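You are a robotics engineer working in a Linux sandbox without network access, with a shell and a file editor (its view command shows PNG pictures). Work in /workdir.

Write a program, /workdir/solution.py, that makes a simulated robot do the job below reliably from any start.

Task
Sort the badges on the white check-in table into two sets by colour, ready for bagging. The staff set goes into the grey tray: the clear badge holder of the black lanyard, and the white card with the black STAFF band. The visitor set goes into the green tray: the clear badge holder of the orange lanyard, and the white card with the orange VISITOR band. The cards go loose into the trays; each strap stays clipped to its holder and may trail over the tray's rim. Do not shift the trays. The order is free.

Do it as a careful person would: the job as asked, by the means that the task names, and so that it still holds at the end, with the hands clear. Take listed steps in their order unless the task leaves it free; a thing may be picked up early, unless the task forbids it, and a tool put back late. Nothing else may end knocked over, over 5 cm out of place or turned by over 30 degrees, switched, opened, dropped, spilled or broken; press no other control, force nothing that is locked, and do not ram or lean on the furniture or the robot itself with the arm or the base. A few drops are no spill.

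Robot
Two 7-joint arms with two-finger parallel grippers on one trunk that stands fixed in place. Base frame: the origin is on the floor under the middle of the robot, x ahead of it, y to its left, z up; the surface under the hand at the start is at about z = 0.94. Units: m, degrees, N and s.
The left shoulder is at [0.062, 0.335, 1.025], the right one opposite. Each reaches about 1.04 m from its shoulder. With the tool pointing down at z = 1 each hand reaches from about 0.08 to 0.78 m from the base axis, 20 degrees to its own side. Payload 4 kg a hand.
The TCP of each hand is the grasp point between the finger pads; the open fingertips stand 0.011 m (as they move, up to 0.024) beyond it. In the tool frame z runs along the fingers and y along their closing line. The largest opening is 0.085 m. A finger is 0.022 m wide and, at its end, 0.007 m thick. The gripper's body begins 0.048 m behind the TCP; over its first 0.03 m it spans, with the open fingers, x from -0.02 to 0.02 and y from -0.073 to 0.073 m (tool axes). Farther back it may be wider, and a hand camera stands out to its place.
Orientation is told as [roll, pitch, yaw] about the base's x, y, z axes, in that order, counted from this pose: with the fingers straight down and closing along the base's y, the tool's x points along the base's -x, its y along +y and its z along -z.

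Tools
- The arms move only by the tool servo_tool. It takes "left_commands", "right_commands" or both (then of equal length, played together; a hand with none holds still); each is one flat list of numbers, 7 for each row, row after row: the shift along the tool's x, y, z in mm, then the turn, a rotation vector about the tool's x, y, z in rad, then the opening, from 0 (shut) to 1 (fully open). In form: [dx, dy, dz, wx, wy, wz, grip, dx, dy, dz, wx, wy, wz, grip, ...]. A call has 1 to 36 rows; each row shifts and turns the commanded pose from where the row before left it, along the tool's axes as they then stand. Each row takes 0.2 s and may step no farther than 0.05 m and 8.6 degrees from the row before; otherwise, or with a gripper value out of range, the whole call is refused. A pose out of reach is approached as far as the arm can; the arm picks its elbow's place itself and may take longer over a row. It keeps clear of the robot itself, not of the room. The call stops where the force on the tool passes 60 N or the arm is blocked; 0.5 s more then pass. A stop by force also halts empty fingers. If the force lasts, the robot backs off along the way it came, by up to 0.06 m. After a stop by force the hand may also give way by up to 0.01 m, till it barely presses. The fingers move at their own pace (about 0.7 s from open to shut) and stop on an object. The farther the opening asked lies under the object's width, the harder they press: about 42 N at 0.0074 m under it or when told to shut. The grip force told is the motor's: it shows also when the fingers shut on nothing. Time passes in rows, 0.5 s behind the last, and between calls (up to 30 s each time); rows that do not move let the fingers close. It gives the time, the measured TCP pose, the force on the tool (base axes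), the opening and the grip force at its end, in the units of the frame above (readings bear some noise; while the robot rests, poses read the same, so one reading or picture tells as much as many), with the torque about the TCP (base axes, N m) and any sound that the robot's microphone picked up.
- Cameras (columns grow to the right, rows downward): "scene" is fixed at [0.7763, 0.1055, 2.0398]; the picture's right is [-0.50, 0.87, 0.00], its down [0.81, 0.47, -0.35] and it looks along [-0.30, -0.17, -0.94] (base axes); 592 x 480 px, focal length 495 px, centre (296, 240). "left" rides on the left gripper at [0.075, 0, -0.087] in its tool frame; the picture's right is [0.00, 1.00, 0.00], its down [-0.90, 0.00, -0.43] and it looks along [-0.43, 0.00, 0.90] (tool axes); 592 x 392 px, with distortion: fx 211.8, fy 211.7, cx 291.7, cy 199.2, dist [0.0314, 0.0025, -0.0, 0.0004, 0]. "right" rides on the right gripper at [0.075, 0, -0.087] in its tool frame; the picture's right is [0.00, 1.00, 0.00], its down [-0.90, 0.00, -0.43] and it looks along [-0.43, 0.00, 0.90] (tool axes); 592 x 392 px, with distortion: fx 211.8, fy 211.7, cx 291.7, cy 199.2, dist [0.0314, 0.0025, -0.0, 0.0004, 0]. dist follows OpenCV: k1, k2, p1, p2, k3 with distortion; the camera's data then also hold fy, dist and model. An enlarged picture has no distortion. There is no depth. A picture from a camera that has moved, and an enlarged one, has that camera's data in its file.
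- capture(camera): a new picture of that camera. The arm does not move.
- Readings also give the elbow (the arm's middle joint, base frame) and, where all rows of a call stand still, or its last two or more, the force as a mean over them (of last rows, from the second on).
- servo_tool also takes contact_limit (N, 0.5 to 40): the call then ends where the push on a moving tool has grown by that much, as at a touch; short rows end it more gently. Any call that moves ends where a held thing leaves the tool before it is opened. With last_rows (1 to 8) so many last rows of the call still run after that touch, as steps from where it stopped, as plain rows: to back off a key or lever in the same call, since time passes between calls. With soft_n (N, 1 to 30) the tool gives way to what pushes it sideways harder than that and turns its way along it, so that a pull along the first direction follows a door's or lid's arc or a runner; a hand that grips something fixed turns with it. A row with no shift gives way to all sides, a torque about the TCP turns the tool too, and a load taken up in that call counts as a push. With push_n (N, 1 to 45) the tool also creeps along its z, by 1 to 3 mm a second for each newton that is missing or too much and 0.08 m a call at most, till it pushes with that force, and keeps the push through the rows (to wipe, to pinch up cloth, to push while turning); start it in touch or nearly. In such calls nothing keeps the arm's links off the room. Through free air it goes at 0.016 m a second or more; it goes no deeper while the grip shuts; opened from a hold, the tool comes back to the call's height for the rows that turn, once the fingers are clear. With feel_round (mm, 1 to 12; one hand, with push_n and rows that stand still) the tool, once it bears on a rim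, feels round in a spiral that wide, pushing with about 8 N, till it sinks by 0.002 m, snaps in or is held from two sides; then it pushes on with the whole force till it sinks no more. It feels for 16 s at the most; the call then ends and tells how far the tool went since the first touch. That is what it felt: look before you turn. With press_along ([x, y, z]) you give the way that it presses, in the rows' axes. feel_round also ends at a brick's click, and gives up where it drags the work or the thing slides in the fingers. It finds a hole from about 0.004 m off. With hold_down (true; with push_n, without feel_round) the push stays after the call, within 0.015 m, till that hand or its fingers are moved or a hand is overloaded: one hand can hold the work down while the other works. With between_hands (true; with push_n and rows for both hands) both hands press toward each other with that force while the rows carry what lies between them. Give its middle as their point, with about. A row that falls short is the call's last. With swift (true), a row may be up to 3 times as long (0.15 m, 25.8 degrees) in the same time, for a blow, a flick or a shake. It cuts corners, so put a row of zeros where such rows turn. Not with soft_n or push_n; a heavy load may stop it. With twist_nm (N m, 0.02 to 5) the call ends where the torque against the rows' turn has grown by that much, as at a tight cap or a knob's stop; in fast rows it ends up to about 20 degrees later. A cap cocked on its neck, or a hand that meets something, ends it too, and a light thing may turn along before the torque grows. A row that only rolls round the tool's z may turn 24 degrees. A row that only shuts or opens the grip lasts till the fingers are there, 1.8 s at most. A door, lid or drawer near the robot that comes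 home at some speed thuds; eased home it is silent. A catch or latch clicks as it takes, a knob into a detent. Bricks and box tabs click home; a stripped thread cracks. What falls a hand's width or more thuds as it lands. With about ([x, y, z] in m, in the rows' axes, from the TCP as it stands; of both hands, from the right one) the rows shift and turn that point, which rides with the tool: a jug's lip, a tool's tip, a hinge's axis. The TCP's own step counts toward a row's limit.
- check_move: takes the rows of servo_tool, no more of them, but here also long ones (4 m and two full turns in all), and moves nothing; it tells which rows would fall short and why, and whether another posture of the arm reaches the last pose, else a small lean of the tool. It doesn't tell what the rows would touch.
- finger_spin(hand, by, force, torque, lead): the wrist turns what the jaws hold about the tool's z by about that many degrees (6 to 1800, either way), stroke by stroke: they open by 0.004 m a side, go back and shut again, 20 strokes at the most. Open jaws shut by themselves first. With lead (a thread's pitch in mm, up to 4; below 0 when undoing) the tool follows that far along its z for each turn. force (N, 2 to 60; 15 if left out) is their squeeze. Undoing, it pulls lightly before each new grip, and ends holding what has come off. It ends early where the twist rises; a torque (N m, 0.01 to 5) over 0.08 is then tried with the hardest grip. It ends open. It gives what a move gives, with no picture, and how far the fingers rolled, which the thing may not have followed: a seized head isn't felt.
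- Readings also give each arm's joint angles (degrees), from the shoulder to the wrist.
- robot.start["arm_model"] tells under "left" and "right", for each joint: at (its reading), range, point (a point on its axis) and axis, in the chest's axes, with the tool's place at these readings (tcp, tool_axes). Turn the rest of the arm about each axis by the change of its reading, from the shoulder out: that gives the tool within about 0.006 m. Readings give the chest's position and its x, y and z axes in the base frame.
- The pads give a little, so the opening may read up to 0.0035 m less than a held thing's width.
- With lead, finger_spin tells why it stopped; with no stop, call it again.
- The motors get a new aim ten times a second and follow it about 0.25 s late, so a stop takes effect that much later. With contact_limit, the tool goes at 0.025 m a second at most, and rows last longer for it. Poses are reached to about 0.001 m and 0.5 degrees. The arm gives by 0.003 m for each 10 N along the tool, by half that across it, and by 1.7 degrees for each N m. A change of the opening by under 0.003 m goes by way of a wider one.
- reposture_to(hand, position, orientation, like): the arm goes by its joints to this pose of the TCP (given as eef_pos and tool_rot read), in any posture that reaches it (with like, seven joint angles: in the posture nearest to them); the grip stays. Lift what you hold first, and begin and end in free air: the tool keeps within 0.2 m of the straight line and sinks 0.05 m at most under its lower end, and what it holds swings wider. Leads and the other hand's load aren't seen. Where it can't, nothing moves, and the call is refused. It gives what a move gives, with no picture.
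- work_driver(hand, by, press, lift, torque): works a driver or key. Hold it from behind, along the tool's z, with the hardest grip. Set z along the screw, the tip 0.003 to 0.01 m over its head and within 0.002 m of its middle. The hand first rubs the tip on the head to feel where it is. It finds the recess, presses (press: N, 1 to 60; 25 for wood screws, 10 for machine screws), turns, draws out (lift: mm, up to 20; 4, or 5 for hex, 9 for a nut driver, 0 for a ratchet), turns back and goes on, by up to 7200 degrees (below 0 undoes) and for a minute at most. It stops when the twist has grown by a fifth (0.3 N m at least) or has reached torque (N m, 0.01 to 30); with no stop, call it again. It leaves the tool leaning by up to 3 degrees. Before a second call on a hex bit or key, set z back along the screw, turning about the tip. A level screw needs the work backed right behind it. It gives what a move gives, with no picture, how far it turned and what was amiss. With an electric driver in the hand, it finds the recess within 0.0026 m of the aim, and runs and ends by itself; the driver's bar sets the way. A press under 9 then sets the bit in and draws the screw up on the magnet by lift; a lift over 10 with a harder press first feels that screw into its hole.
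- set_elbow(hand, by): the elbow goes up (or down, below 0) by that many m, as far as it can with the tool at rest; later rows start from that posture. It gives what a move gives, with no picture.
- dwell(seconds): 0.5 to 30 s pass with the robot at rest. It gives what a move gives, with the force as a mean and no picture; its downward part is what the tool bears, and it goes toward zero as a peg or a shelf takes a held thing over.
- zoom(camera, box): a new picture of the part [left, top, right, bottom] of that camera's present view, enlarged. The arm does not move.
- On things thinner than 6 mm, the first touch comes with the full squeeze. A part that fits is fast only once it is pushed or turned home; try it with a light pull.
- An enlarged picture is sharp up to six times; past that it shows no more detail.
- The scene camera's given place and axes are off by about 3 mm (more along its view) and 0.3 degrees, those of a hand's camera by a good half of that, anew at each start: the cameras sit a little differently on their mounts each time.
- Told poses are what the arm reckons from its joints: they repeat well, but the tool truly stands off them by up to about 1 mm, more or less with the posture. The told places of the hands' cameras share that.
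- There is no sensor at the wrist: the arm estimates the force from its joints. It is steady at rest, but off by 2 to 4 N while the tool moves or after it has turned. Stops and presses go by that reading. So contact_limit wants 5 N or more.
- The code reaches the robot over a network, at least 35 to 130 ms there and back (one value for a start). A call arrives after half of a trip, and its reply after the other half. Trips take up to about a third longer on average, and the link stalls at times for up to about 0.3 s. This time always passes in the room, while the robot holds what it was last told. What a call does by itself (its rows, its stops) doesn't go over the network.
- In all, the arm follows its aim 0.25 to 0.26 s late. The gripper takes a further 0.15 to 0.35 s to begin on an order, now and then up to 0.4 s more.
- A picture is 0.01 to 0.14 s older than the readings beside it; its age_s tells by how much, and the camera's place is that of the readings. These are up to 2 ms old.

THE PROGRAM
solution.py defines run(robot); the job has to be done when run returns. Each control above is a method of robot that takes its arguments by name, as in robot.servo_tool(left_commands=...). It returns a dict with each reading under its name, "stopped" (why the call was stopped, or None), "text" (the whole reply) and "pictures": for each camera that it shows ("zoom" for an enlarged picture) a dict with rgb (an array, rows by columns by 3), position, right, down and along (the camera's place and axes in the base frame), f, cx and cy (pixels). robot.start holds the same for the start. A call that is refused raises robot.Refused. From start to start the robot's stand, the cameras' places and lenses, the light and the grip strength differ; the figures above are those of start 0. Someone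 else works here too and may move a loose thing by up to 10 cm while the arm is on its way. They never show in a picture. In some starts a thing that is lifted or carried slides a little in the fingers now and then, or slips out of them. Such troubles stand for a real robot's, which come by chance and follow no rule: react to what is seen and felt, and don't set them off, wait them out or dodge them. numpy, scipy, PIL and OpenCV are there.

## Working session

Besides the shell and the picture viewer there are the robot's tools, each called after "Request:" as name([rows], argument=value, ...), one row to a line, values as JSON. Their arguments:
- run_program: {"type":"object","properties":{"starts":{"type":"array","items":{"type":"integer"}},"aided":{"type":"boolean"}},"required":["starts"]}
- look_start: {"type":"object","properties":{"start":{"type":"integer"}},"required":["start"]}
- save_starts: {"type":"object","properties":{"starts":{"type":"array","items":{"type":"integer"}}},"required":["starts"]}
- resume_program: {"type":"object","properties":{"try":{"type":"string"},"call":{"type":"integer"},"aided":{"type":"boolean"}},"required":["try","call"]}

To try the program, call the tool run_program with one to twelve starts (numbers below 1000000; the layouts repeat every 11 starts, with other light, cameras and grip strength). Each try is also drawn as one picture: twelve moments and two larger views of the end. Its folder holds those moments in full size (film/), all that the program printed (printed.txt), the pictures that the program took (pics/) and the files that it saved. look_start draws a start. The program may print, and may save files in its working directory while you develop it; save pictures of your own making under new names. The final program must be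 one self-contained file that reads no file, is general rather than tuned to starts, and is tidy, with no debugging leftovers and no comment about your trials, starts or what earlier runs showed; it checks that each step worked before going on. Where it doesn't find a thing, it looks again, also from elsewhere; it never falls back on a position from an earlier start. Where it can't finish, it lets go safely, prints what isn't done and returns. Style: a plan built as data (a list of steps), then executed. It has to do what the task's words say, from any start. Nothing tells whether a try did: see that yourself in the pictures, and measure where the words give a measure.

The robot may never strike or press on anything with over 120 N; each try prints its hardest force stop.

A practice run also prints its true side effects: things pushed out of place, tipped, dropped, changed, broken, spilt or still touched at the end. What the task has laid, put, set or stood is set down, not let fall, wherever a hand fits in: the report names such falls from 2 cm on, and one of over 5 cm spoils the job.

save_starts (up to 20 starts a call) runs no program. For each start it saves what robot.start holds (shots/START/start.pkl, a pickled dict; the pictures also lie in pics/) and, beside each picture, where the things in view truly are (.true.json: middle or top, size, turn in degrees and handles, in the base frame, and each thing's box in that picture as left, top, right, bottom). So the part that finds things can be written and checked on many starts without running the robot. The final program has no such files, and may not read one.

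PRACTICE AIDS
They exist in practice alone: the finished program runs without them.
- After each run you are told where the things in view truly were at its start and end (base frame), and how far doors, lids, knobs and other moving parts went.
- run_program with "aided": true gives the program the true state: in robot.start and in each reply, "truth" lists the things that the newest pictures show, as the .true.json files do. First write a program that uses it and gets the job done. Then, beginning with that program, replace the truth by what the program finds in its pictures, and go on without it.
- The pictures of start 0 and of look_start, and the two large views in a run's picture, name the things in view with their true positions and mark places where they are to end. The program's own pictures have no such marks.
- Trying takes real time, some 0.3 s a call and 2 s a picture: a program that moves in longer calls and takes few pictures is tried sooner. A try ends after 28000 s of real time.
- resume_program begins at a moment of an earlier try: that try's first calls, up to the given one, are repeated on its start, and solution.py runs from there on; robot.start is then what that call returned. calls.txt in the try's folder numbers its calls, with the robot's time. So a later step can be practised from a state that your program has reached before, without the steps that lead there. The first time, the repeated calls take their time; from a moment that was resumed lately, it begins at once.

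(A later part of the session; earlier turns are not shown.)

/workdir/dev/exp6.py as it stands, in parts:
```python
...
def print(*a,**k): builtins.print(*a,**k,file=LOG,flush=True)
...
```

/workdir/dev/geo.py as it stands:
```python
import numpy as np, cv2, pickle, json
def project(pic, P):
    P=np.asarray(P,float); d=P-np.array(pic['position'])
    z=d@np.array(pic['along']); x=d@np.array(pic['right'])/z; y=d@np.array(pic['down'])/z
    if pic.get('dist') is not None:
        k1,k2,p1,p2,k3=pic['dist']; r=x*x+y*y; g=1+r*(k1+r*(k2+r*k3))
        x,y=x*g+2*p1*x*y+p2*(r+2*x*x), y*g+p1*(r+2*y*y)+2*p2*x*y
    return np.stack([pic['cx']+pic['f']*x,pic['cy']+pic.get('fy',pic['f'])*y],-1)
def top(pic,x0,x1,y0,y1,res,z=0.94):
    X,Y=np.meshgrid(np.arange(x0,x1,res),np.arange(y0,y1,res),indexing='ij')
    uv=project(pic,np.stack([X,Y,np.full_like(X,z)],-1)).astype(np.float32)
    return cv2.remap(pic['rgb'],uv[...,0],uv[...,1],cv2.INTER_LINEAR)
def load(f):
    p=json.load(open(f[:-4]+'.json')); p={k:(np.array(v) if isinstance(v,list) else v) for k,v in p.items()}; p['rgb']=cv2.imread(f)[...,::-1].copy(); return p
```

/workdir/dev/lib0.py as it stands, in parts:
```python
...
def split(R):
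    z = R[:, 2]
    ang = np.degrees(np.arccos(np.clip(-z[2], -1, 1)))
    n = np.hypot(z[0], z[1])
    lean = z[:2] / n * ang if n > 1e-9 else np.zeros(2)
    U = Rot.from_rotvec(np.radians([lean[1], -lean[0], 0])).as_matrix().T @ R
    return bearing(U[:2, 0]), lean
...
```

Request:
run_program(starts=[4,5,6,7,8,9,10,11], aided=true)

```text
start 4: the program ran to its end; ended at 148 s after 101 calls; force stops 0; side effects: none; picture: runs/009_start4/film.png
truly, at the start (base frame, m): long black lanyard's badge holder middle [0.475, -0.34, 0.942], turned -81.0 degrees; packed tray middle [0.77, -0.22, 0.965], turned 0.0 degrees; orange lanyard's badge holder middle [0.235, -0.08, 0.942], turned -180.0 degrees; returns tray middle [0.68, 0.12, 0.965], turned -90.0 degrees; access card middle [0.29, 0.05, 0.94], turned -90.0 degrees; access card middle [0.29, 0.17, 0.94], turned -90.0 degrees; tape crimp middle [0.469, -0.247, 0.942], turned to -5.9 degrees (shut -170.0, open 170.0); swivel ring middle [0.469, -0.266, 0.943], turned to -0.0 degrees (shut 0.0, open 360.0); snap hook middle [0.468, -0.287, 0.943], turned to -9.3 degrees (shut -75.0, open 75.0); orange lanyard middle [0.288, -0.189, 0.945], its own corners [[0.291, -0.144, 0.941], [0.31, -0.138, 0.943], [0.292, -0.144, 0.943], [0.31, -0.137, 0.941]], 76% lying open; tape crimp middle [0.296, -0.126, 0.943], turned to 8.8 degrees (shut -170.0, open 170.0); swivel ring middle [0.289, -0.108, 0.944], turned to -0.0 degrees (shut 0.0, open 360.0); snap hook middle [0.283, -0.088, 0.943], turned to -71.0 degrees (shut -76.0, open 75.0); long black lanyard middle [0.576, -0.138, 0.943], its own corners [[0.479, -0.231, 0.941], [0.479, -0.231, 0.943], [0.459, -0.231, 0.943], [0.459,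 -0.231, 0.941]], 61% lying open
truly, at the end (base frame, m): long black lanyard's badge holder middle [0.784, -0.257, 0.945], turned 0.0 degrees; packed tray middle [0.77, -0.22, 0.965], turned 0.0 degrees; orange lanyard's badge holder middle [0.661, 0.108, 0.945], turned 0.0 degrees; returns tray middle [0.68, 0.12, 0.965], turned -90.0 degrees; access card middle [0.75, -0.168, 0.943], turned 180.0 degrees; access card middle [0.73, 0.14, 0.944], turned 1.0 degrees; check-in sign middle [0.67, 0.447, 0.961], turned -88.0 degrees
truly, parts that move: tape crimp turns from -170 (shut) to 170 (open) degrees: -5.9 at the start, -5.9 to -5.9 on the way, -5.9 at the end; swivel ring turns from 0 (shut) to 360 (open) degrees: -0 at the start, -0 to -0 on the way, -0 at the end; snap hook turns from -75 (shut) to 75 (open) degrees: -9.3 at the start, -9.3 to -9.3 on the way, -9.3 at the end; tape crimp turns from -170 (shut) to 170 (open) degrees: 8.8 at the start, 8.8 to 8.8 on the way, 8.8 at the end; swivel ring turns from 0 (shut) to 360 (open) degrees: -0 at the start, -0 to -0 on the way, -0 at the end; snap hook turns from -76 (shut) to 75 (open) degrees: -71 at the start, -71 to -71 on the way, -71 at the end; snap hook turns from -75 (shut) to 75 (open) degrees: -9.3 at the start, -9.3 to 7.5 on the way, 6.1 at the end; swivel ring turns from 0 (shut) to 360 (open) degrees: -0 at the start, -0.2 to 0.4 on the way, -0 at the end

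start 5: the program ran to its end; ended at 154 s after 101 calls; force stops 0; side effects: none; picture: runs/009_start5/film.png
truly, at the start (base frame, m): long black lanyard's badge holder middle [0.575, -0.24, 0.942], turned -81.0 degrees; packed tray middle [0.87, -0.12, 0.965], turned 0.0 degrees; orange lanyard's badge holder middle [0.335, 0.02, 0.942], turned -180.0 degrees; returns tray middle [0.78, 0.22, 0.965], turned -90.0 degrees; access card middle [0.39, 0.15, 0.94], turned -90.0 degrees; access card middle [0.39, 0.27, 0.94], turned -90.0 degrees; orange lanyard middle [0.388, -0.089, 0.945], its own corners [[0.391, -0.044, 0.941], [0.41, -0.038, 0.943], [0.392, -0.044, 0.943], [0.41, -0.038, 0.941]], 76% lying open; tape crimp middle [0.396, -0.026, 0.943], turned to 8.8 degrees (shut -170.0, open 170.0); swivel ring middle [0.389, -0.008, 0.944], turned to -0.0 degrees (shut 0.0, open 360.0); snap hook middle [0.383, 0.012, 0.943], turned to -71.0 degrees (shut -76.0, open 75.0); tape crimp middle [0.569, -0.147, 0.942], turned to -5.9 degrees (shut -170.0, open 170.0); swivel ring middle [0.569, -0.166, 0.943], turned to -0.0 degrees (shut 0.0, open 360.0); snap hook middle [0.568, -0.187, 0.943], turned to -9.3 degrees (shut -75.0, open 75.0); long black lanyard middle [0.676, -0.038, 0.943], its own corners [[0.579, -0.131, 0.941], [0.579, -0.131, 0.943], [0.559, -0.131, 0.943], [0.559, -0.131, 0.941]], 61% lying open
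truly, at the end (base frame, m): long black lanyard's badge holder middle [0.88, -0.16, 0.945], turned 0.0 degrees; packed tray middle [0.87, -0.12, 0.965], turned 0.0 degrees; orange lanyard's badge holder middle [0.763, 0.208, 0.946], turned 1.0 degrees; returns tray middle [0.78, 0.22, 0.965], turned -90.0 degrees; access card middle [0.849, -0.069, 0.943], turned -180.0 degrees; access card middle [0.836, 0.24, 0.944], turned 0.0 degrees
truly, parts that move: tape crimp turns from -170 (shut) to 170 (open) degrees: 8.8 at the start, 8.8 to 8.8 on the way, 8.8 at the end; swivel ring turns from 0 (shut) to 360 (open) degrees: -0 at the start, -0 to -0 on the way, -0 at the end; snap hook turns from -76 (shut) to 75 (open) degrees: -71 at the start, -71 to -71 on the way, -71 at the end; tape crimp turns from -170 (shut) to 170 (open) degrees: -5.9 at the start, -5.9 to -5.9 on the way, -5.9 at the end; swivel ring turns from 0 (shut) to 360 (open) degrees: -0 at the start, -0 to -0 on the way, -0 at the end; snap hook turns from -75 (shut) to 75 (open) degrees: -9.3 at the start, -9.3 to -9.3 on the way, -9.3 at the end; snap hook turns from -76 (shut) to 75 (open) degrees: -71 at the start, -75.9 to -71 on the way, -75.9 at the end; swivel ring turns from 0 (shut) to 360 (open) degrees: -0 at the start, -0.5 to 3.8 on the way, 0 at the end

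start 6: the program ran to its end; ended at 223 s after 155 calls; force stops 1, the hardest at 65 N; side effects: packed tray was pushed out of place; picture: runs/009_start6/film.png
truly, at the start (base frame, m): long black lanyard's badge holder middle [0.475, -0.29, 0.942], turned -81.0 degrees; packed tray middle [0.77, -0.17, 0.965], turned 0.0 degrees; orange lanyard's badge holder middle [0.235, -0.03, 0.942], turned -180.0 degrees; returns tray middle [0.68, 0.17, 0.965], turned -90.0 degrees; access card middle [0.29, 0.1, 0.94], turned -90.0 degrees; access card middle [0.29, 0.22, 0.94], turned -90.0 degrees; orange lanyard middle [0.288, -0.139, 0.945], its own corners [[0.291, -0.094, 0.941], [0.31, -0.088, 0.943], [0.292, -0.094, 0.943], [0.31, -0.087, 0.941]], 76% lying open; tape crimp middle [0.296, -0.076, 0.943], turned to 8.8 degrees (shut -170.0, open 170.0); swivel ring middle [0.289, -0.058, 0.944], turned to -0.0 degrees (shut 0.0, open 360.0); snap hook middle [0.283, -0.038, 0.943], turned to -71.0 degrees (shut -76.0, open 75.0); tape crimp middle [0.469, -0.197, 0.942], turned to -5.9 degrees (shut -170.0, open 170.0); swivel ring middle [0.469, -0.216, 0.943], turned to -0.0 degrees (shut 0.0, open 360.0); snap hook middle [0.468, -0.237, 0.943], turned to -9.3 degrees (shut -75.0, open 75.0); long black lanyard middle [0.576, -0.088, 0.943], its own corners [[0.479, -0.181, 0.941], [0.479, -0.181, 0.943], [0.459, -0.181, 0.943], [0.459, -0.181, 0.941]], 61% lying open
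truly, at the end (base frame, m): long black lanyard's badge holder middle [0.744, -0.19, 0.958], turned 22.0 degrees; packed tray middle [0.71, -0.113, 0.965], turned 15.0 degrees; orange lanyard's badge holder middle [0.663, 0.158, 0.963], turned 1.0 degrees; returns tray middle [0.682, 0.17, 0.965], turned -90.0 degrees; access card middle [0.849, -0.08, 0.94], turned -165.0 degrees; access card middle [0.736, 0.19, 0.944], turned 0.0 degrees; check-in sign middle [0.67, 0.497, 0.961], turned -88.0 degrees
truly, parts that move: tape crimp turns from -170 (shut) to 170 (open) degrees: 8.8 at the start, 8.8 to 8.8 on the way, 8.8 at the end; swivel ring turns from 0 (shut) to 360 (open) degrees: -0 at the start, -0 to -0 on the way, -0 at the end; snap hook turns from -76 (shut) to 75 (open) degrees: -71 at the start, -71 to -71 on the way, -71 at the end; tape crimp turns from -170 (shut) to 170 (open) degrees: -5.9 at the start, -5.9 to -5.9 on the way, -5.9 at the end; swivel ring turns from 0 (shut) to 360 (open) degrees: -0 at the start, -0 to -0 on the way, -0 at the end; snap hook turns from -75 (shut) to 75 (open) degrees: -9.3 at the start, -9.3 to -9.3 on the way, -9.3 at the end; snap hook turns from -75 (shut) to 75 (open) degrees: -9.3 at the start, -34.3 to 20 on the way, -34.3 at the end; swivel ring turns from 0 (shut) to 360 (open) degrees: -0 at the start, -3.9 to 92.7 on the way, 83 at the end

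start 7: the program ran to its end; ended at 172 s after 117 calls; force stops 0; side effects: none; picture: runs/009_start7/film.png
truly, at the start (base frame, m): long black lanyard's badge holder middle [0.475, -0.34, 0.942], turned -81.0 degrees; packed tray middle [0.77, -0.22, 0.965], turned 0.0 degrees; orange lanyard's badge holder middle [0.235, -0.08, 0.942], turned -180.0 degrees; returns tray middle [0.68, 0.12, 0.965], turned -90.0 degrees; access card middle [0.29, 0.05, 0.94], turned -90.0 degrees; access card middle [0.29, 0.17, 0.94], turned -90.0 degrees; orange lanyard middle [0.288, -0.189, 0.945], its own corners [[0.291, -0.144, 0.941], [0.31, -0.138, 0.943], [0.292, -0.144, 0.943], [0.31, -0.137, 0.941]], 76% lying open; tape crimp middle [0.296, -0.126, 0.943], turned to 8.8 degrees (shut -170.0, open 170.0); swivel ring middle [0.289, -0.108, 0.944], turned to -0.0 degrees (shut 0.0, open 360.0); snap hook middle [0.283, -0.088, 0.943], turned to -71.0 degrees (shut -76.0, open 75.0); tape crimp middle [0.469, -0.247, 0.942], turned to -5.9 degrees (shut -170.0, open 170.0); swivel ring middle [0.469, -0.266, 0.943], turned to -0.0 degrees (shut 0.0, open 360.0); snap hook middle [0.468, -0.287, 0.943], turned to -9.3 degrees (shut -75.0, open 75.0); long black lanyard middle [0.576, -0.138, 0.943], its own corners [[0.479, -0.231, 0.941], [0.479, -0.231, 0.943], [0.459, -0.231, 0.943], [0.459, -0.231, 0.941]], 61% lying open
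truly, at the end (base frame, m): long black lanyard's badge holder middle [0.783, -0.259, 0.945], turned 0.0 degrees; packed tray middle [0.77, -0.22, 0.965], turned 0.0 degrees; orange lanyard's badge holder middle [0.661, 0.108, 0.945], turned 0.0 degrees; returns tray middle [0.68, 0.12, 0.965], turned -90.0 degrees; access card middle [0.75, -0.17, 0.943], turned 180.0 degrees; access card middle [0.73, 0.14, 0.944], turned 0.0 degrees; check-in sign middle [0.67, 0.447, 0.961], turned -88.0 degrees
truly, parts that move: tape crimp turns from -170 (shut) to 170 (open) degrees: 8.8 at the start, 8.8 to 8.8 on the way, 8.8 at the end; swivel ring turns from 0 (shut) to 360 (open) degrees: -0 at the start, -0 to -0 on the way, -0 at the end; snap hook turns from -76 (shut) to 75 (open) degrees: -71 at the start, -71 to -71 on the way, -71 at the end; tape crimp turns from -170 (shut) to 170 (open) degrees: -5.9 at the start, -5.9 to -5.9 on the way, -5.9 at the end; swivel ring turns from 0 (shut) to 360 (open) degrees: -0 at the start, -0 to -0 on the way, -0 at the end; snap hook turns from -75 (shut) to 75 (open) degrees: -9.3 at the start, -9.3 to -9.3 on the way, -9.3 at the end; snap hook turns from -75 (shut) to 75 (open) degrees: -9.3 at the start, -9.3 to 7.8 on the way, 3.9 at the end; swivel ring turns from 0 (shut) to 360 (open) degrees: -0 at the start, -0.5 to 4.9 on the way, -0 at the end

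start 8: the program ran to its end; ended at 160 s after 101 calls; force stops 0; side effects: none; picture: runs/009_start8/film.png
truly, at the start (base frame, m): long black lanyard's badge holder middle [0.575, -0.24, 0.942], turned -81.0 degrees; packed tray middle [0.87, -0.12, 0.965], turned 0.0 degrees; orange lanyard's badge holder middle [0.335, 0.02, 0.942], turned -180.0 degrees; returns tray middle [0.78, 0.22, 0.965], turned -90.0 degrees; access card middle [0.39, 0.15, 0.94], turned -90.0 degrees; access card middle [0.39, 0.27, 0.94], turned -90.0 degrees; orange lanyard middle [0.388, -0.089, 0.945], its own corners [[0.391, -0.044, 0.941], [0.41, -0.038, 0.943], [0.392, -0.044, 0.943], [0.41, -0.038, 0.941]], 76% lying open; tape crimp middle [0.396, -0.026, 0.943], turned to 8.8 degrees (shut -170.0, open 170.0); swivel ring middle [0.389, -0.008, 0.944], turned to -0.0 degrees (shut 0.0, open 360.0); snap hook middle [0.383, 0.012, 0.943], turned to -71.0 degrees (shut -76.0, open 75.0); tape crimp middle [0.569, -0.147, 0.942], turned to -5.9 degrees (shut -170.0, open 170.0); swivel ring middle [0.569, -0.166, 0.943], turned to -0.0 degrees (shut 0.0, open 360.0); snap hook middle [0.568, -0.187, 0.943], turned to -9.3 degrees (shut -75.0, open 75.0); long black lanyard middle [0.676, -0.038, 0.943], its own corners [[0.579, -0.131, 0.941], [0.579, -0.131, 0.943], [0.559, -0.131, 0.943], [0.559, -0.131, 0.941]], 61% lying open
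truly, at the end (base frame, m): long black lanyard's badge holder middle [0.883, -0.159, 0.945], turned 0.0 degrees; packed tray middle [0.87, -0.12, 0.965], turned 0.0 degrees; orange lanyard's badge holder middle [0.761, 0.209, 0.945], turned 0.0 degrees; returns tray middle [0.78, 0.22, 0.965], turned -90.0 degrees; access card middle [0.849, -0.068, 0.943], turned 180.0 degrees; access card middle [0.831, 0.239, 0.944], turned 0.0 degrees
truly, parts that move: tape crimp turns from -170 (shut) to 170 (open) degrees: 8.8 at the start, 8.8 to 8.8 on the way, 8.8 at the end; swivel ring turns from 0 (shut) to 360 (open) degrees: -0 at the start, -0 to -0 on the way, -0 at the end; snap hook turns from -76 (shut) to 75 (open) degrees: -71 at the start, -71 to -71 on the way, -71 at the end; tape crimp turns from -170 (shut) to 170 (open) degrees: -5.9 at the start, -5.9 to -4.7 on the way, -4.7 at the end; swivel ring turns from 0 (shut) to 360 (open) degrees: -0 at the start, -0 to -0 on the way, -0 at the end; snap hook turns from -75 (shut) to 75 (open) degrees: -9.3 at the start, -9.3 to -9.3 on the way, -9.3 at the end; snap hook turns from -76 (shut) to 75 (open) degrees: -71 at the start, -71.1 to -70.5 on the way, -70.5 at the end; swivel ring turns from 0 (shut) to 360 (open) degrees: -0 at the start, -2.2 to 1.2 on the way, 0 at the end

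start 9: the program ran to its end; ended at 180 s after 117 calls; force stops 0; side effects: none; picture: runs/009_start9/film.png
truly, at the start (base frame, m): long black lanyard's badge holder middle [0.575, -0.24, 0.942], turned -81.0 degrees; packed tray middle [0.87, -0.12, 0.965], turned 0.0 degrees; orange lanyard's badge holder middle [0.335, 0.02, 0.942], turned -180.0 degrees; returns tray middle [0.78, 0.22, 0.965], turned -90.0 degrees; access card middle [0.39, 0.15, 0.94], turned -90.0 degrees; access card middle [0.39, 0.27, 0.94], turned -90.0 degrees; snap hook middle [0.383, 0.012, 0.943], turned to -71.0 degrees (shut -76.0, open 75.0); swivel ring middle [0.389, -0.008, 0.944], turned to -0.0 degrees (shut 0.0, open 360.0); tape crimp middle [0.396, -0.026, 0.943], turned to 8.8 degrees (shut -170.0, open 170.0); orange lanyard middle [0.388, -0.089, 0.945], its own corners [[0.391, -0.044, 0.941], [0.41, -0.038, 0.943], [0.392, -0.044, 0.943], [0.41, -0.038, 0.941]], 76% lying open
truly, at the end (base frame, m): long black lanyard's badge holder middle [0.882, -0.16, 0.945], turned 0.0 degrees; packed tray middle [0.87, -0.12, 0.965], turned 0.0 degrees; orange lanyard's badge holder middle [0.761, 0.208, 0.945], turned -1.0 degrees; returns tray middle [0.78, 0.22, 0.965], turned -90.0 degrees; access card middle [0.85, -0.07, 0.943], turned 180.0 degrees; access card middle [0.831, 0.24, 0.944], turned 0.0 degrees
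truly, parts that move: snap hook turns from -76 (shut) to 75 (open) degrees: -71 at the start, -71 to -69.3 on the way, -69.4 at the end; swivel ring turns from 0 (shut) to 360 (open) degrees: -0 at the start, -2.1 to 0.5 on the way, 0 at the end; tape crimp turns from -170 (shut) to 170 (open) degrees: 8.8 at the start, -81.7 to 21.7 on the way, 20.1 at the end; tape crimp turns from -170 (shut) to 170 (open) degrees: 8.8 at the start, 8.8 to 8.8 on the way, 8.8 at the end; tape crimp turns from -170 (shut) to 170 (open) degrees: -5.9 at the start, -5.9 to -5.9 on the way, -5.9 at the end; snap hook turns from -75 (shut) to 75 (open) degrees: -9.3 at the start, -9.3 to 3.6 on the way, 3.6 at the end; tape crimp turns from -170 (shut) to 170 (open) degrees: -3.4 at the start, -3.4 to -3.4 on the way, -3.4 at the end; tape crimp turns from -170 (shut) to 170 (open) degrees: -17.1 at the start, -17.1 to -17.1 on the way, -17.1 at the end

start 10: the program ran to its end; ended at 157 s after 101 calls; force stops 0; side effects: none; picture: runs/009_start10/film.png
truly, at the start (base frame, m): long black lanyard's badge holder middle [0.576, -0.24, 0.942], turned -81.0 degrees; packed tray middle [0.87, -0.12, 0.965], turned 0.0 degrees; orange lanyard's badge holder middle [0.335, 0.02, 0.942], turned -180.0 degrees; returns tray middle [0.78, 0.22, 0.965], turned -90.0 degrees; access card middle [0.39, 0.15, 0.94], turned -90.0 degrees; access card middle [0.39, 0.27, 0.94], turned -90.0 degrees; snap hook middle [0.383, 0.012, 0.943], turned to -71.0 degrees (shut -76.0, open 75.0); swivel ring middle [0.389, -0.008, 0.944], turned to -0.0 degrees (shut 0.0, open 360.0); tape crimp middle [0.396, -0.026, 0.943], turned to 8.8 degrees (shut -170.0, open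 170.0); orange lanyard middle [0.388, -0.089, 0.945], its own corners [[0.391, -0.044, 0.941], [0.41, -0.038, 0.943], [0.392, -0.044, 0.943], [0.41, -0.037, 0.941]], 76% lying open
truly, at the end (base frame, m): long black lanyard's badge holder middle [0.881, -0.159, 0.945], turned 1.0 degrees; packed tray middle [0.87, -0.12, 0.965], turned 0.0 degrees; orange lanyard's badge holder middle [0.761, 0.208, 0.945], turned -2.0 degrees; returns tray middle [0.78, 0.22, 0.965], turned -90.0 degrees; access card middle [0.85, -0.07, 0.943], turned 180.0 degrees; access card middle [0.831, 0.24, 0.944], turned 0.0 degrees
truly, parts that move: snap hook turns from -76 (shut) to 75 (open) degrees: -71 at the start, -71 to -69.2 on the way, -69.2 at the end; swivel ring turns from 0 (shut) to 360 (open) degrees: -0 at the start, -0 to 11.3 on the way, 0.3 at the end; tape crimp turns from -170 (shut) to 170 (open) degrees: 8.8 at the start, -87.7 to 22.6 on the way, 22.6 at the end; tape crimp turns from -170 (shut) to 170 (open) degrees: 8.8 at the start, 8.8 to 8.8 on the way, 8.8 at the end; tape crimp turns from -170 (shut) to 170 (open) degrees: -5.9 at the start, -5.9 to -5.9 on the way, -5.9 at the end; snap hook turns from -75 (shut) to 75 (open) degrees: -9.3 at the start, -9.6 to 20.3 on the way, 8 at the end; tape crimp turns from -170 (shut) to 170 (open) degrees: -6 at the start, -6 to -6 on the way, -6 at the end; tape crimp turns from -170 (shut) to 170 (open) degrees: -16.2 at the start, -16.4 to -16.2 on the way, -16.4 at the end

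start 11: the program ran to its end; ended at 150 s after 101 calls; force stops 0; side effects: none; picture: runs/009_start11/film.png
truly, at the start (base frame, m): long black lanyard's badge holder middle [0.475, -0.29, 0.942], turned -81.0 degrees; packed tray middle [0.77, -0.17, 0.965], turned 0.0 degrees; orange lanyard's badge holder middle [0.235, -0.03, 0.942], turned -180.0 degrees; returns tray middle [0.68, 0.17, 0.965], turned -90.0 degrees; access card middle [0.29, 0.1, 0.94], turned -90.0 degrees; access card middle [0.29, 0.22, 0.94], turned -90.0 degrees; orange lanyard middle [0.288, -0.139, 0.945], its own corners [[0.291, -0.094, 0.941], [0.31, -0.088, 0.943], [0.292, -0.094, 0.943], [0.31, -0.087, 0.941]], 76% lying open; tape crimp middle [0.296, -0.076, 0.943], turned to 8.8 degrees (shut -170.0, open 170.0); swivel ring middle [0.289, -0.058, 0.944], turned to -0.0 degrees (shut 0.0, open 360.0); tape crimp middle [0.469, -0.197, 0.942], turned to -5.9 degrees (shut -170.0, open 170.0); snap hook middle [0.283, -0.038, 0.943], turned to -71.0 degrees (shut -76.0, open 75.0); swivel ring middle [0.469, -0.216, 0.943], turned to -0.0 degrees (shut 0.0, open 360.0); snap hook middle [0.468, -0.237, 0.943], turned to -9.3 degrees (shut -75.0, open 75.0); long black lanyard middle [0.576, -0.088, 0.943], its own corners [[0.479, -0.181, 0.941], [0.479, -0.181, 0.943], [0.459, -0.181, 0.943], [0.459, -0.181, 0.941]], 61% lying open
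truly, at the end (base frame, m): long black lanyard's badge holder middle [0.782, -0.211, 0.945], turned 0.0 degrees; packed tray middle [0.77, -0.17, 0.965], turned 0.0 degrees; orange lanyard's badge holder middle [0.66, 0.157, 0.945], turned -1.0 degrees; returns tray middle [0.68, 0.17, 0.965], turned -90.0 degrees; access card middle [0.751, -0.12, 0.943], turned -179.0 degrees; access card middle [0.729, 0.19, 0.944], turned 0.0 degrees; check-in sign middle [0.67, 0.497, 0.961], turned -88.0 degrees
truly, parts that move: tape crimp turns from -170 (shut) to 170 (open) degrees: 8.8 at the start, 8.8 to 8.8 on the way, 8.8 at the end; swivel ring turns from 0 (shut) to 360 (open) degrees: -0 at the start, -0 to -0 on the way, -0 at the end; tape crimp turns from -170 (shut) to 170 (open) degrees: -5.9 at the start, -6.3 to -5.9 on the way, -6.3 at the end; snap hook turns from -76 (shut) to 75 (open) degrees: -71 at the start, -71 to -71 on the way, -71 at the end; swivel ring turns from 0 (shut) to 360 (open) degrees: -0 at the start, -0 to -0 on the way, -0 at the end; snap hook turns from -75 (shut) to 75 (open) degrees: -9.3 at the start, -9.3 to -9.3 on the way, -9.3 at the end; snap hook turns from -75 (shut) to 75 (open) degrees: -9.3 at the start, -10 to 6.6 on the way, 2.7 at the end; swivel ring turns from 0 (shut) to 360 (open) degrees: -0 at the start, -0.7 to 6.1 on the way, -0 at the end
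```

```bash
cd /workdir; for d in runs/009*; do echo $d; grep -E '^(==|MOVED|LOST|strength|   rel)|stopped in row.*held' $d/log.txt | sed -e 's/ q\[[^]]*\]//' -e 's/array//' -e 's/ F\[[^]]*\]//' -e 's/the held thing left the tool; the com.*(\[/ ([/' | tr '\n' ';' | sed -e 's/  */ /g'; echo; done
```

```text
runs/009_start10
strength 30.7 27.6;== card 0; rel [-10. 0. 20.]; rel [-10. 0. 21.];== card 0; rel [-11. -1. 20.]; rel [-11. -0. 21.];== black lanyard's 0; rel [-9. 0. 16.]; rel [-9. 0. 16.];== orange lanyard's 0; rel [-9. -0. 15.]; rel [-8. -0. 15.];
runs/009_start11
strength 23.4 16.5;== card 0; rel [-10. 1. 20.]; rel [-12. 2. 21.];== card 0; rel [-10. 1. 21.]; rel [-10. 1. 22.];== black lanyard's 0; rel [-8. -0. 15.]; rel [-9. 1. 15.];== orange lanyard's 0; rel [-10. 0. 15.]; rel [-11. 1. 15.];
runs/009_start4
strength 16.1 21.3;== card 0; rel [-11. -0. 20.]; rel [-11. -0. 20.];== card 0; rel [-9. -1. 19.]; rel [-10. -2. 17.];== black lanyard's 0; rel [-7. -1. 14.]; rel [-5. -2. 14.];== orange lanyard's 0; rel [-9. 1. 15.]; rel [-8. -0. 15.];
runs/009_start5
strength 17.0 17.5;== card 0; rel [-10. -0. 21.]; rel [-10. 0. 21.];== card 0; rel [-11. -0. 20.]; rel [-11. 0. 20.];== black lanyard's 0; rel [-10. -0. 15.]; rel [-9. -0. 15.];== orange lanyard's 0; rel [-8. -1. 15.]; rel [-9. 1. 16.];
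runs/009_start6
strength 16.2 16.3;== card 0; rel [-10. 0. 21.]; rel [-10. -0. 21.];== card 0; rel [-11. 1. 20.];over t74.5 p[ 0.7116 -0.1186 1.0231] w0.0508 g0.0 stopped in row 29 (right hand): ([ 0.72 , -0.117, 0.943]), 179.0, 0); rel [-36. -2. 72.];LOST;== card 1; rel [-8. -0. 21.]; rel [-8. -0. 21.];== black lanyard's 0; rel [-28. 11. 44.]; rel [-29. 10. 43.];LOST;== black lanyard's 1; rel [-16. 1. 25.]; rel [-301. 79. -69.];LOST;== black lanyard's 2; rel [-8. -0. 15.]; rel [-8. 0. 15.];== orange lanyard's 0; rel [-9. 1. 14.]; rel [-8. 0. 15.];
runs/009_start7
strength 32.0 32.1;== card 0;grip t31.5 p[0.2917 0.1697 0.9641] w0.0516 g0.0 stopped in row 7 (left hand): the held thing left the tool; the comman; rel [-15. 0. 29.];LOST;== card 1; rel [-11. 0. 21.]; rel [-11. -0. 20.];== card 0; rel [-11. -0. 21.]; rel [-11. -1. 22.];== black lanyard's 0; rel [-8. -1. 15.]; rel [-9. -1. 17.];== orange lanyard's 0; rel [-9. 0. 15.]; rel [-9. 0. 15.];
runs/009_start8
strength 30.2 34.6;== card 0; rel [-10. -0. 21.]; rel [-10. 1. 20.];== card 0; rel [-11. 0. 19.]; rel [-12. -1. 18.];== black lanyard's 0; rel [-8. -1. 15.]; rel [-7. -1. 14.];== orange lanyard's 0; rel [-9. 0. 15.]; rel [-9. 1. 15.];
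runs/009_start9
strength 34.1 24.8;== card 0; rel [-10. -1. 20.]; rel [-10. 0. 20.];== card 0;grip t64.2 p[0.3918 0.1485 0.9641] w0.0515 g0.0 stopped in row 5 (right hand): the held thing left the tool; the comma; rel [-16. -6. 28.];LOST;== card 1; rel [-10. 0. 20.]; rel [-11. -1. 20.];== black lanyard's 0; rel [-9. -0. 15.]; rel [-8. -0. 15.];== orange lanyard's 0; rel [-9. 0. 15.]; rel [-9. 0. 15.];
```

```bash
cd /workdir && sed -n 15,38p runs/009_start6/log.txt | sed -e 's/ q\[[^]]*\]//' -e 's/array//' | cut -c1-170; python3 -c "
import pickle,glob
for f in sorted(glob.glob('runs/009*/data.pkl')):
    D=pickle.load(open(f,'rb'))
    g=lambda d:sorted([(t['name'],round(t['centre'][0],2),round(t['centre'][1],2)) for t in d['truth'] if 'size' in t and 'sign' not in t['name']])
    a=g(D[0]);b=g(D[3]); print(f,len(D),[ (x,y) for x,y in zip(a,b) if abs(x[1]-y[1])+abs(x[2]-y[2])>0.015])
"; grep -h '^lift' runs/009*/log.txt | grep -o 'w0.05[0-9]* g[0-9.]*' | tr '\n' ' '; df -h /workdir | tail -1
```

```text
== card 0
hover t59.2 p[0.2902 0.0993 1.033 ] F[-3.5, -5.0, 3.0] w0.0665 g0.0 
touch t62.9 p[0.2909 0.098  0.9602] F[-0.8, -2.4, 0.0] w0.0668 g0.2 stopped in row 7 (right hand): the force on the tool changed by as muc
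    (([0.29, 0.1 , 0.94]), -90.0, 0)
grip t66.1 p[0.2911 0.0982 0.9629] F[-2.7, -2.0, 5.6] w0.0532 g4.4 
lift t67.9 p[0.2894 0.0985 0.9685] F[-2.3, -1.1, -2.6] w0.0529 g2.9  (([0.29 , 0.1  , 0.946]), -91.0, 0)
   rel [-11.   1.  20.]
over t74.5 p[ 0.7116 -0.1186  1.0231] F[-2.3, 0.3, -0.4] w0.0508 g0.0 stopped in row 29 (right hand): the held thing left the tool; the comm (([ 0.72 , -0.117,  0.943]), 
   rel [-36.  -2.  72.]
LOST
== card 1
hover t85.1 p[ 0.7177 -0.1157  1.0326] F[-2.9, -0.6, -1.1] w0.0665 g0.0 
touch t88.9 p[ 0.7178 -0.1174  0.9632] F[0.4, 0.9, 0.4] w0.0665 g0.4 stopped in row 8 (right hand): the force on the tool changed by as muc
    (([ 0.721, -0.117,  0.943]), 179.0, 0)
grip t92.3 p[ 0.7193 -0.1184  0.9656] F[0.2, 0.9, 6.7] w0.0532 g3.4 
lift t94.2 p[ 0.7181 -0.1164  0.9659] F[3.0, 0.6, 2.6] w0.0529 g7.2  (([ 0.722, -0.116,  0.944]), 179.0, 0)
   rel [-8. -0. 21.]
over t98.6 p[ 0.7386 -0.1194  1.0201] F[-1.0, 1.5, -0.2] w0.0532 g4.0  (([ 0.743, -0.119,  0.998]), -180.0, 2)
   rel [-8. -0. 21.]
down t101.4 p[ 0.7485 -0.1198  0.9683] F[0.7, -0.7, 1.0] w0.0529 g3.9 
placed t104.1 p[ 0.7483 -0.1204  1.0417] F[0.9, 0.5, -0.5] w0.0624 g0.0  (([ 0.753, -0.12 ,  0.94 ]), -179.0, 0)
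== black lanyard's 0
hover t113.5 p[ 0.4748 -0.2907  1.0292] F[-1.1, 0.1, -2.3] w0.0852 g0.1 
touch t116.4 p[ 0.4846 -0.2896  0.9911] F[0.6, -1.1, 4.2] w0.0864 g0.7 stopped in row 4 (right hand): the force on the tool changed by as muc
runs/009_start10/data.pkl 52 []
runs/009_start11/data.pkl 52 []
runs/009_start4/data.pkl 52 []
runs/009_start5/data.pkl 52 []
runs/009_start6/data.pkl 82 []
runs/009_start7/data.pkl 61 []
runs/009_start8/data.pkl 52 []
runs/009_start9/data.pkl 61 []
w0.0525 g2.9 w0.0528 g2.1 w0.0528 g2.6 w0.0524 g4.0 w0.0528 g2.9 w0.0528 g3.3 w0.0527 g2.6 w0.0527 g2.3 w0.0524 g2.7 w0.0529 g2.9 w0.0529 g7.2 w0.0516 g0.1 w0.0528 g2.9 w0.0528 g2.3 w0.0524 g3.3 w0.0528 g2.7 w0.0524 g2.9 w0.0515 g0.1 w0.0527 g2.9 /dev/vda        252G  1.9G   80G   3% /
```

```bash
cd /workdir && cat >> dev/geo.py <<'EOF'
import glob
def dataset(pat='runs/00[79]*/data.pkl'):
    for f in sorted(glob.glob('/workdir/'+pat)):
        for i,d in enumerate(pickle.load(open(f,'rb'))):
            d['id']=f.split('/')[-2]+f':{i}'; yield d
def pic_of(d):
    p=dict(d['pic']); p['rgb']=cv2.imdecode(p['png'],1); return p
def patch(pic,c,yaw,a,b,res):
    U,V=np.meshgrid(np.arange(-a,a,res),np.arange(-b,b,res)); t=np.radians(yaw)
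    P=np.stack([c[0]+U*np.cos(t)+V*np.sin(t),c[1]+U*np.sin(t)-V*np.cos(t),np.full_like(U,c[2])],-1)
    uv=project(pic,P).astype(np.float32); return cv2.remap(pic['rgb'],uv[...,0],uv[...,1],cv2.INTER_LINEAR)
EOF
python3 -c "
import sys; sys.path.insert(0,'dev')
from geo import *
H=[];C=[]
for d in dataset('runs/009*[4589]/data.pkl'):
    if d['tag']!='hoverzoom': continue
    p=pic_of(d)
    for t in d['truth']:
        if 'size' in t and np.linalg.norm(np.array(t['centre'][:2])-p['position'][:2])<0.05:
            if 'holder' in t['name']:
                c=np.array(t['centre']); a=np.radians(t['yaw']); c[:2]-=0.03*np.array([np.cos(a),np.sin(a)]); H.append(patch(p,c,t['yaw'],0.1,0.06,0.0005))
            elif 'card' in t['name']: C.append(patch(p,t['centre'],t['yaw'],0.1,0.04,0.0005))
im=np.vstack([np.hstack(H[:4]),np.hstack(H[4:8]),np.hstack(C[:4]),np.hstack(C[4:8])])
cv2.imwrite('viz/s.png',im[...,::-1])
S=[pic_of(d)['rgb'] for d in dataset('runs/009*/data.pkl') if d['tag']=='first:scene']
cv2.imwrite('viz/t.png',cv2.resize(np.vstack([np.hstack(S[:4]),np.hstack(S[4:8])]),None,fx=0.75,fy=0.75,interpolation=cv2.INTER_AREA)[...,::-1])
"
```

```text
(no output)
```

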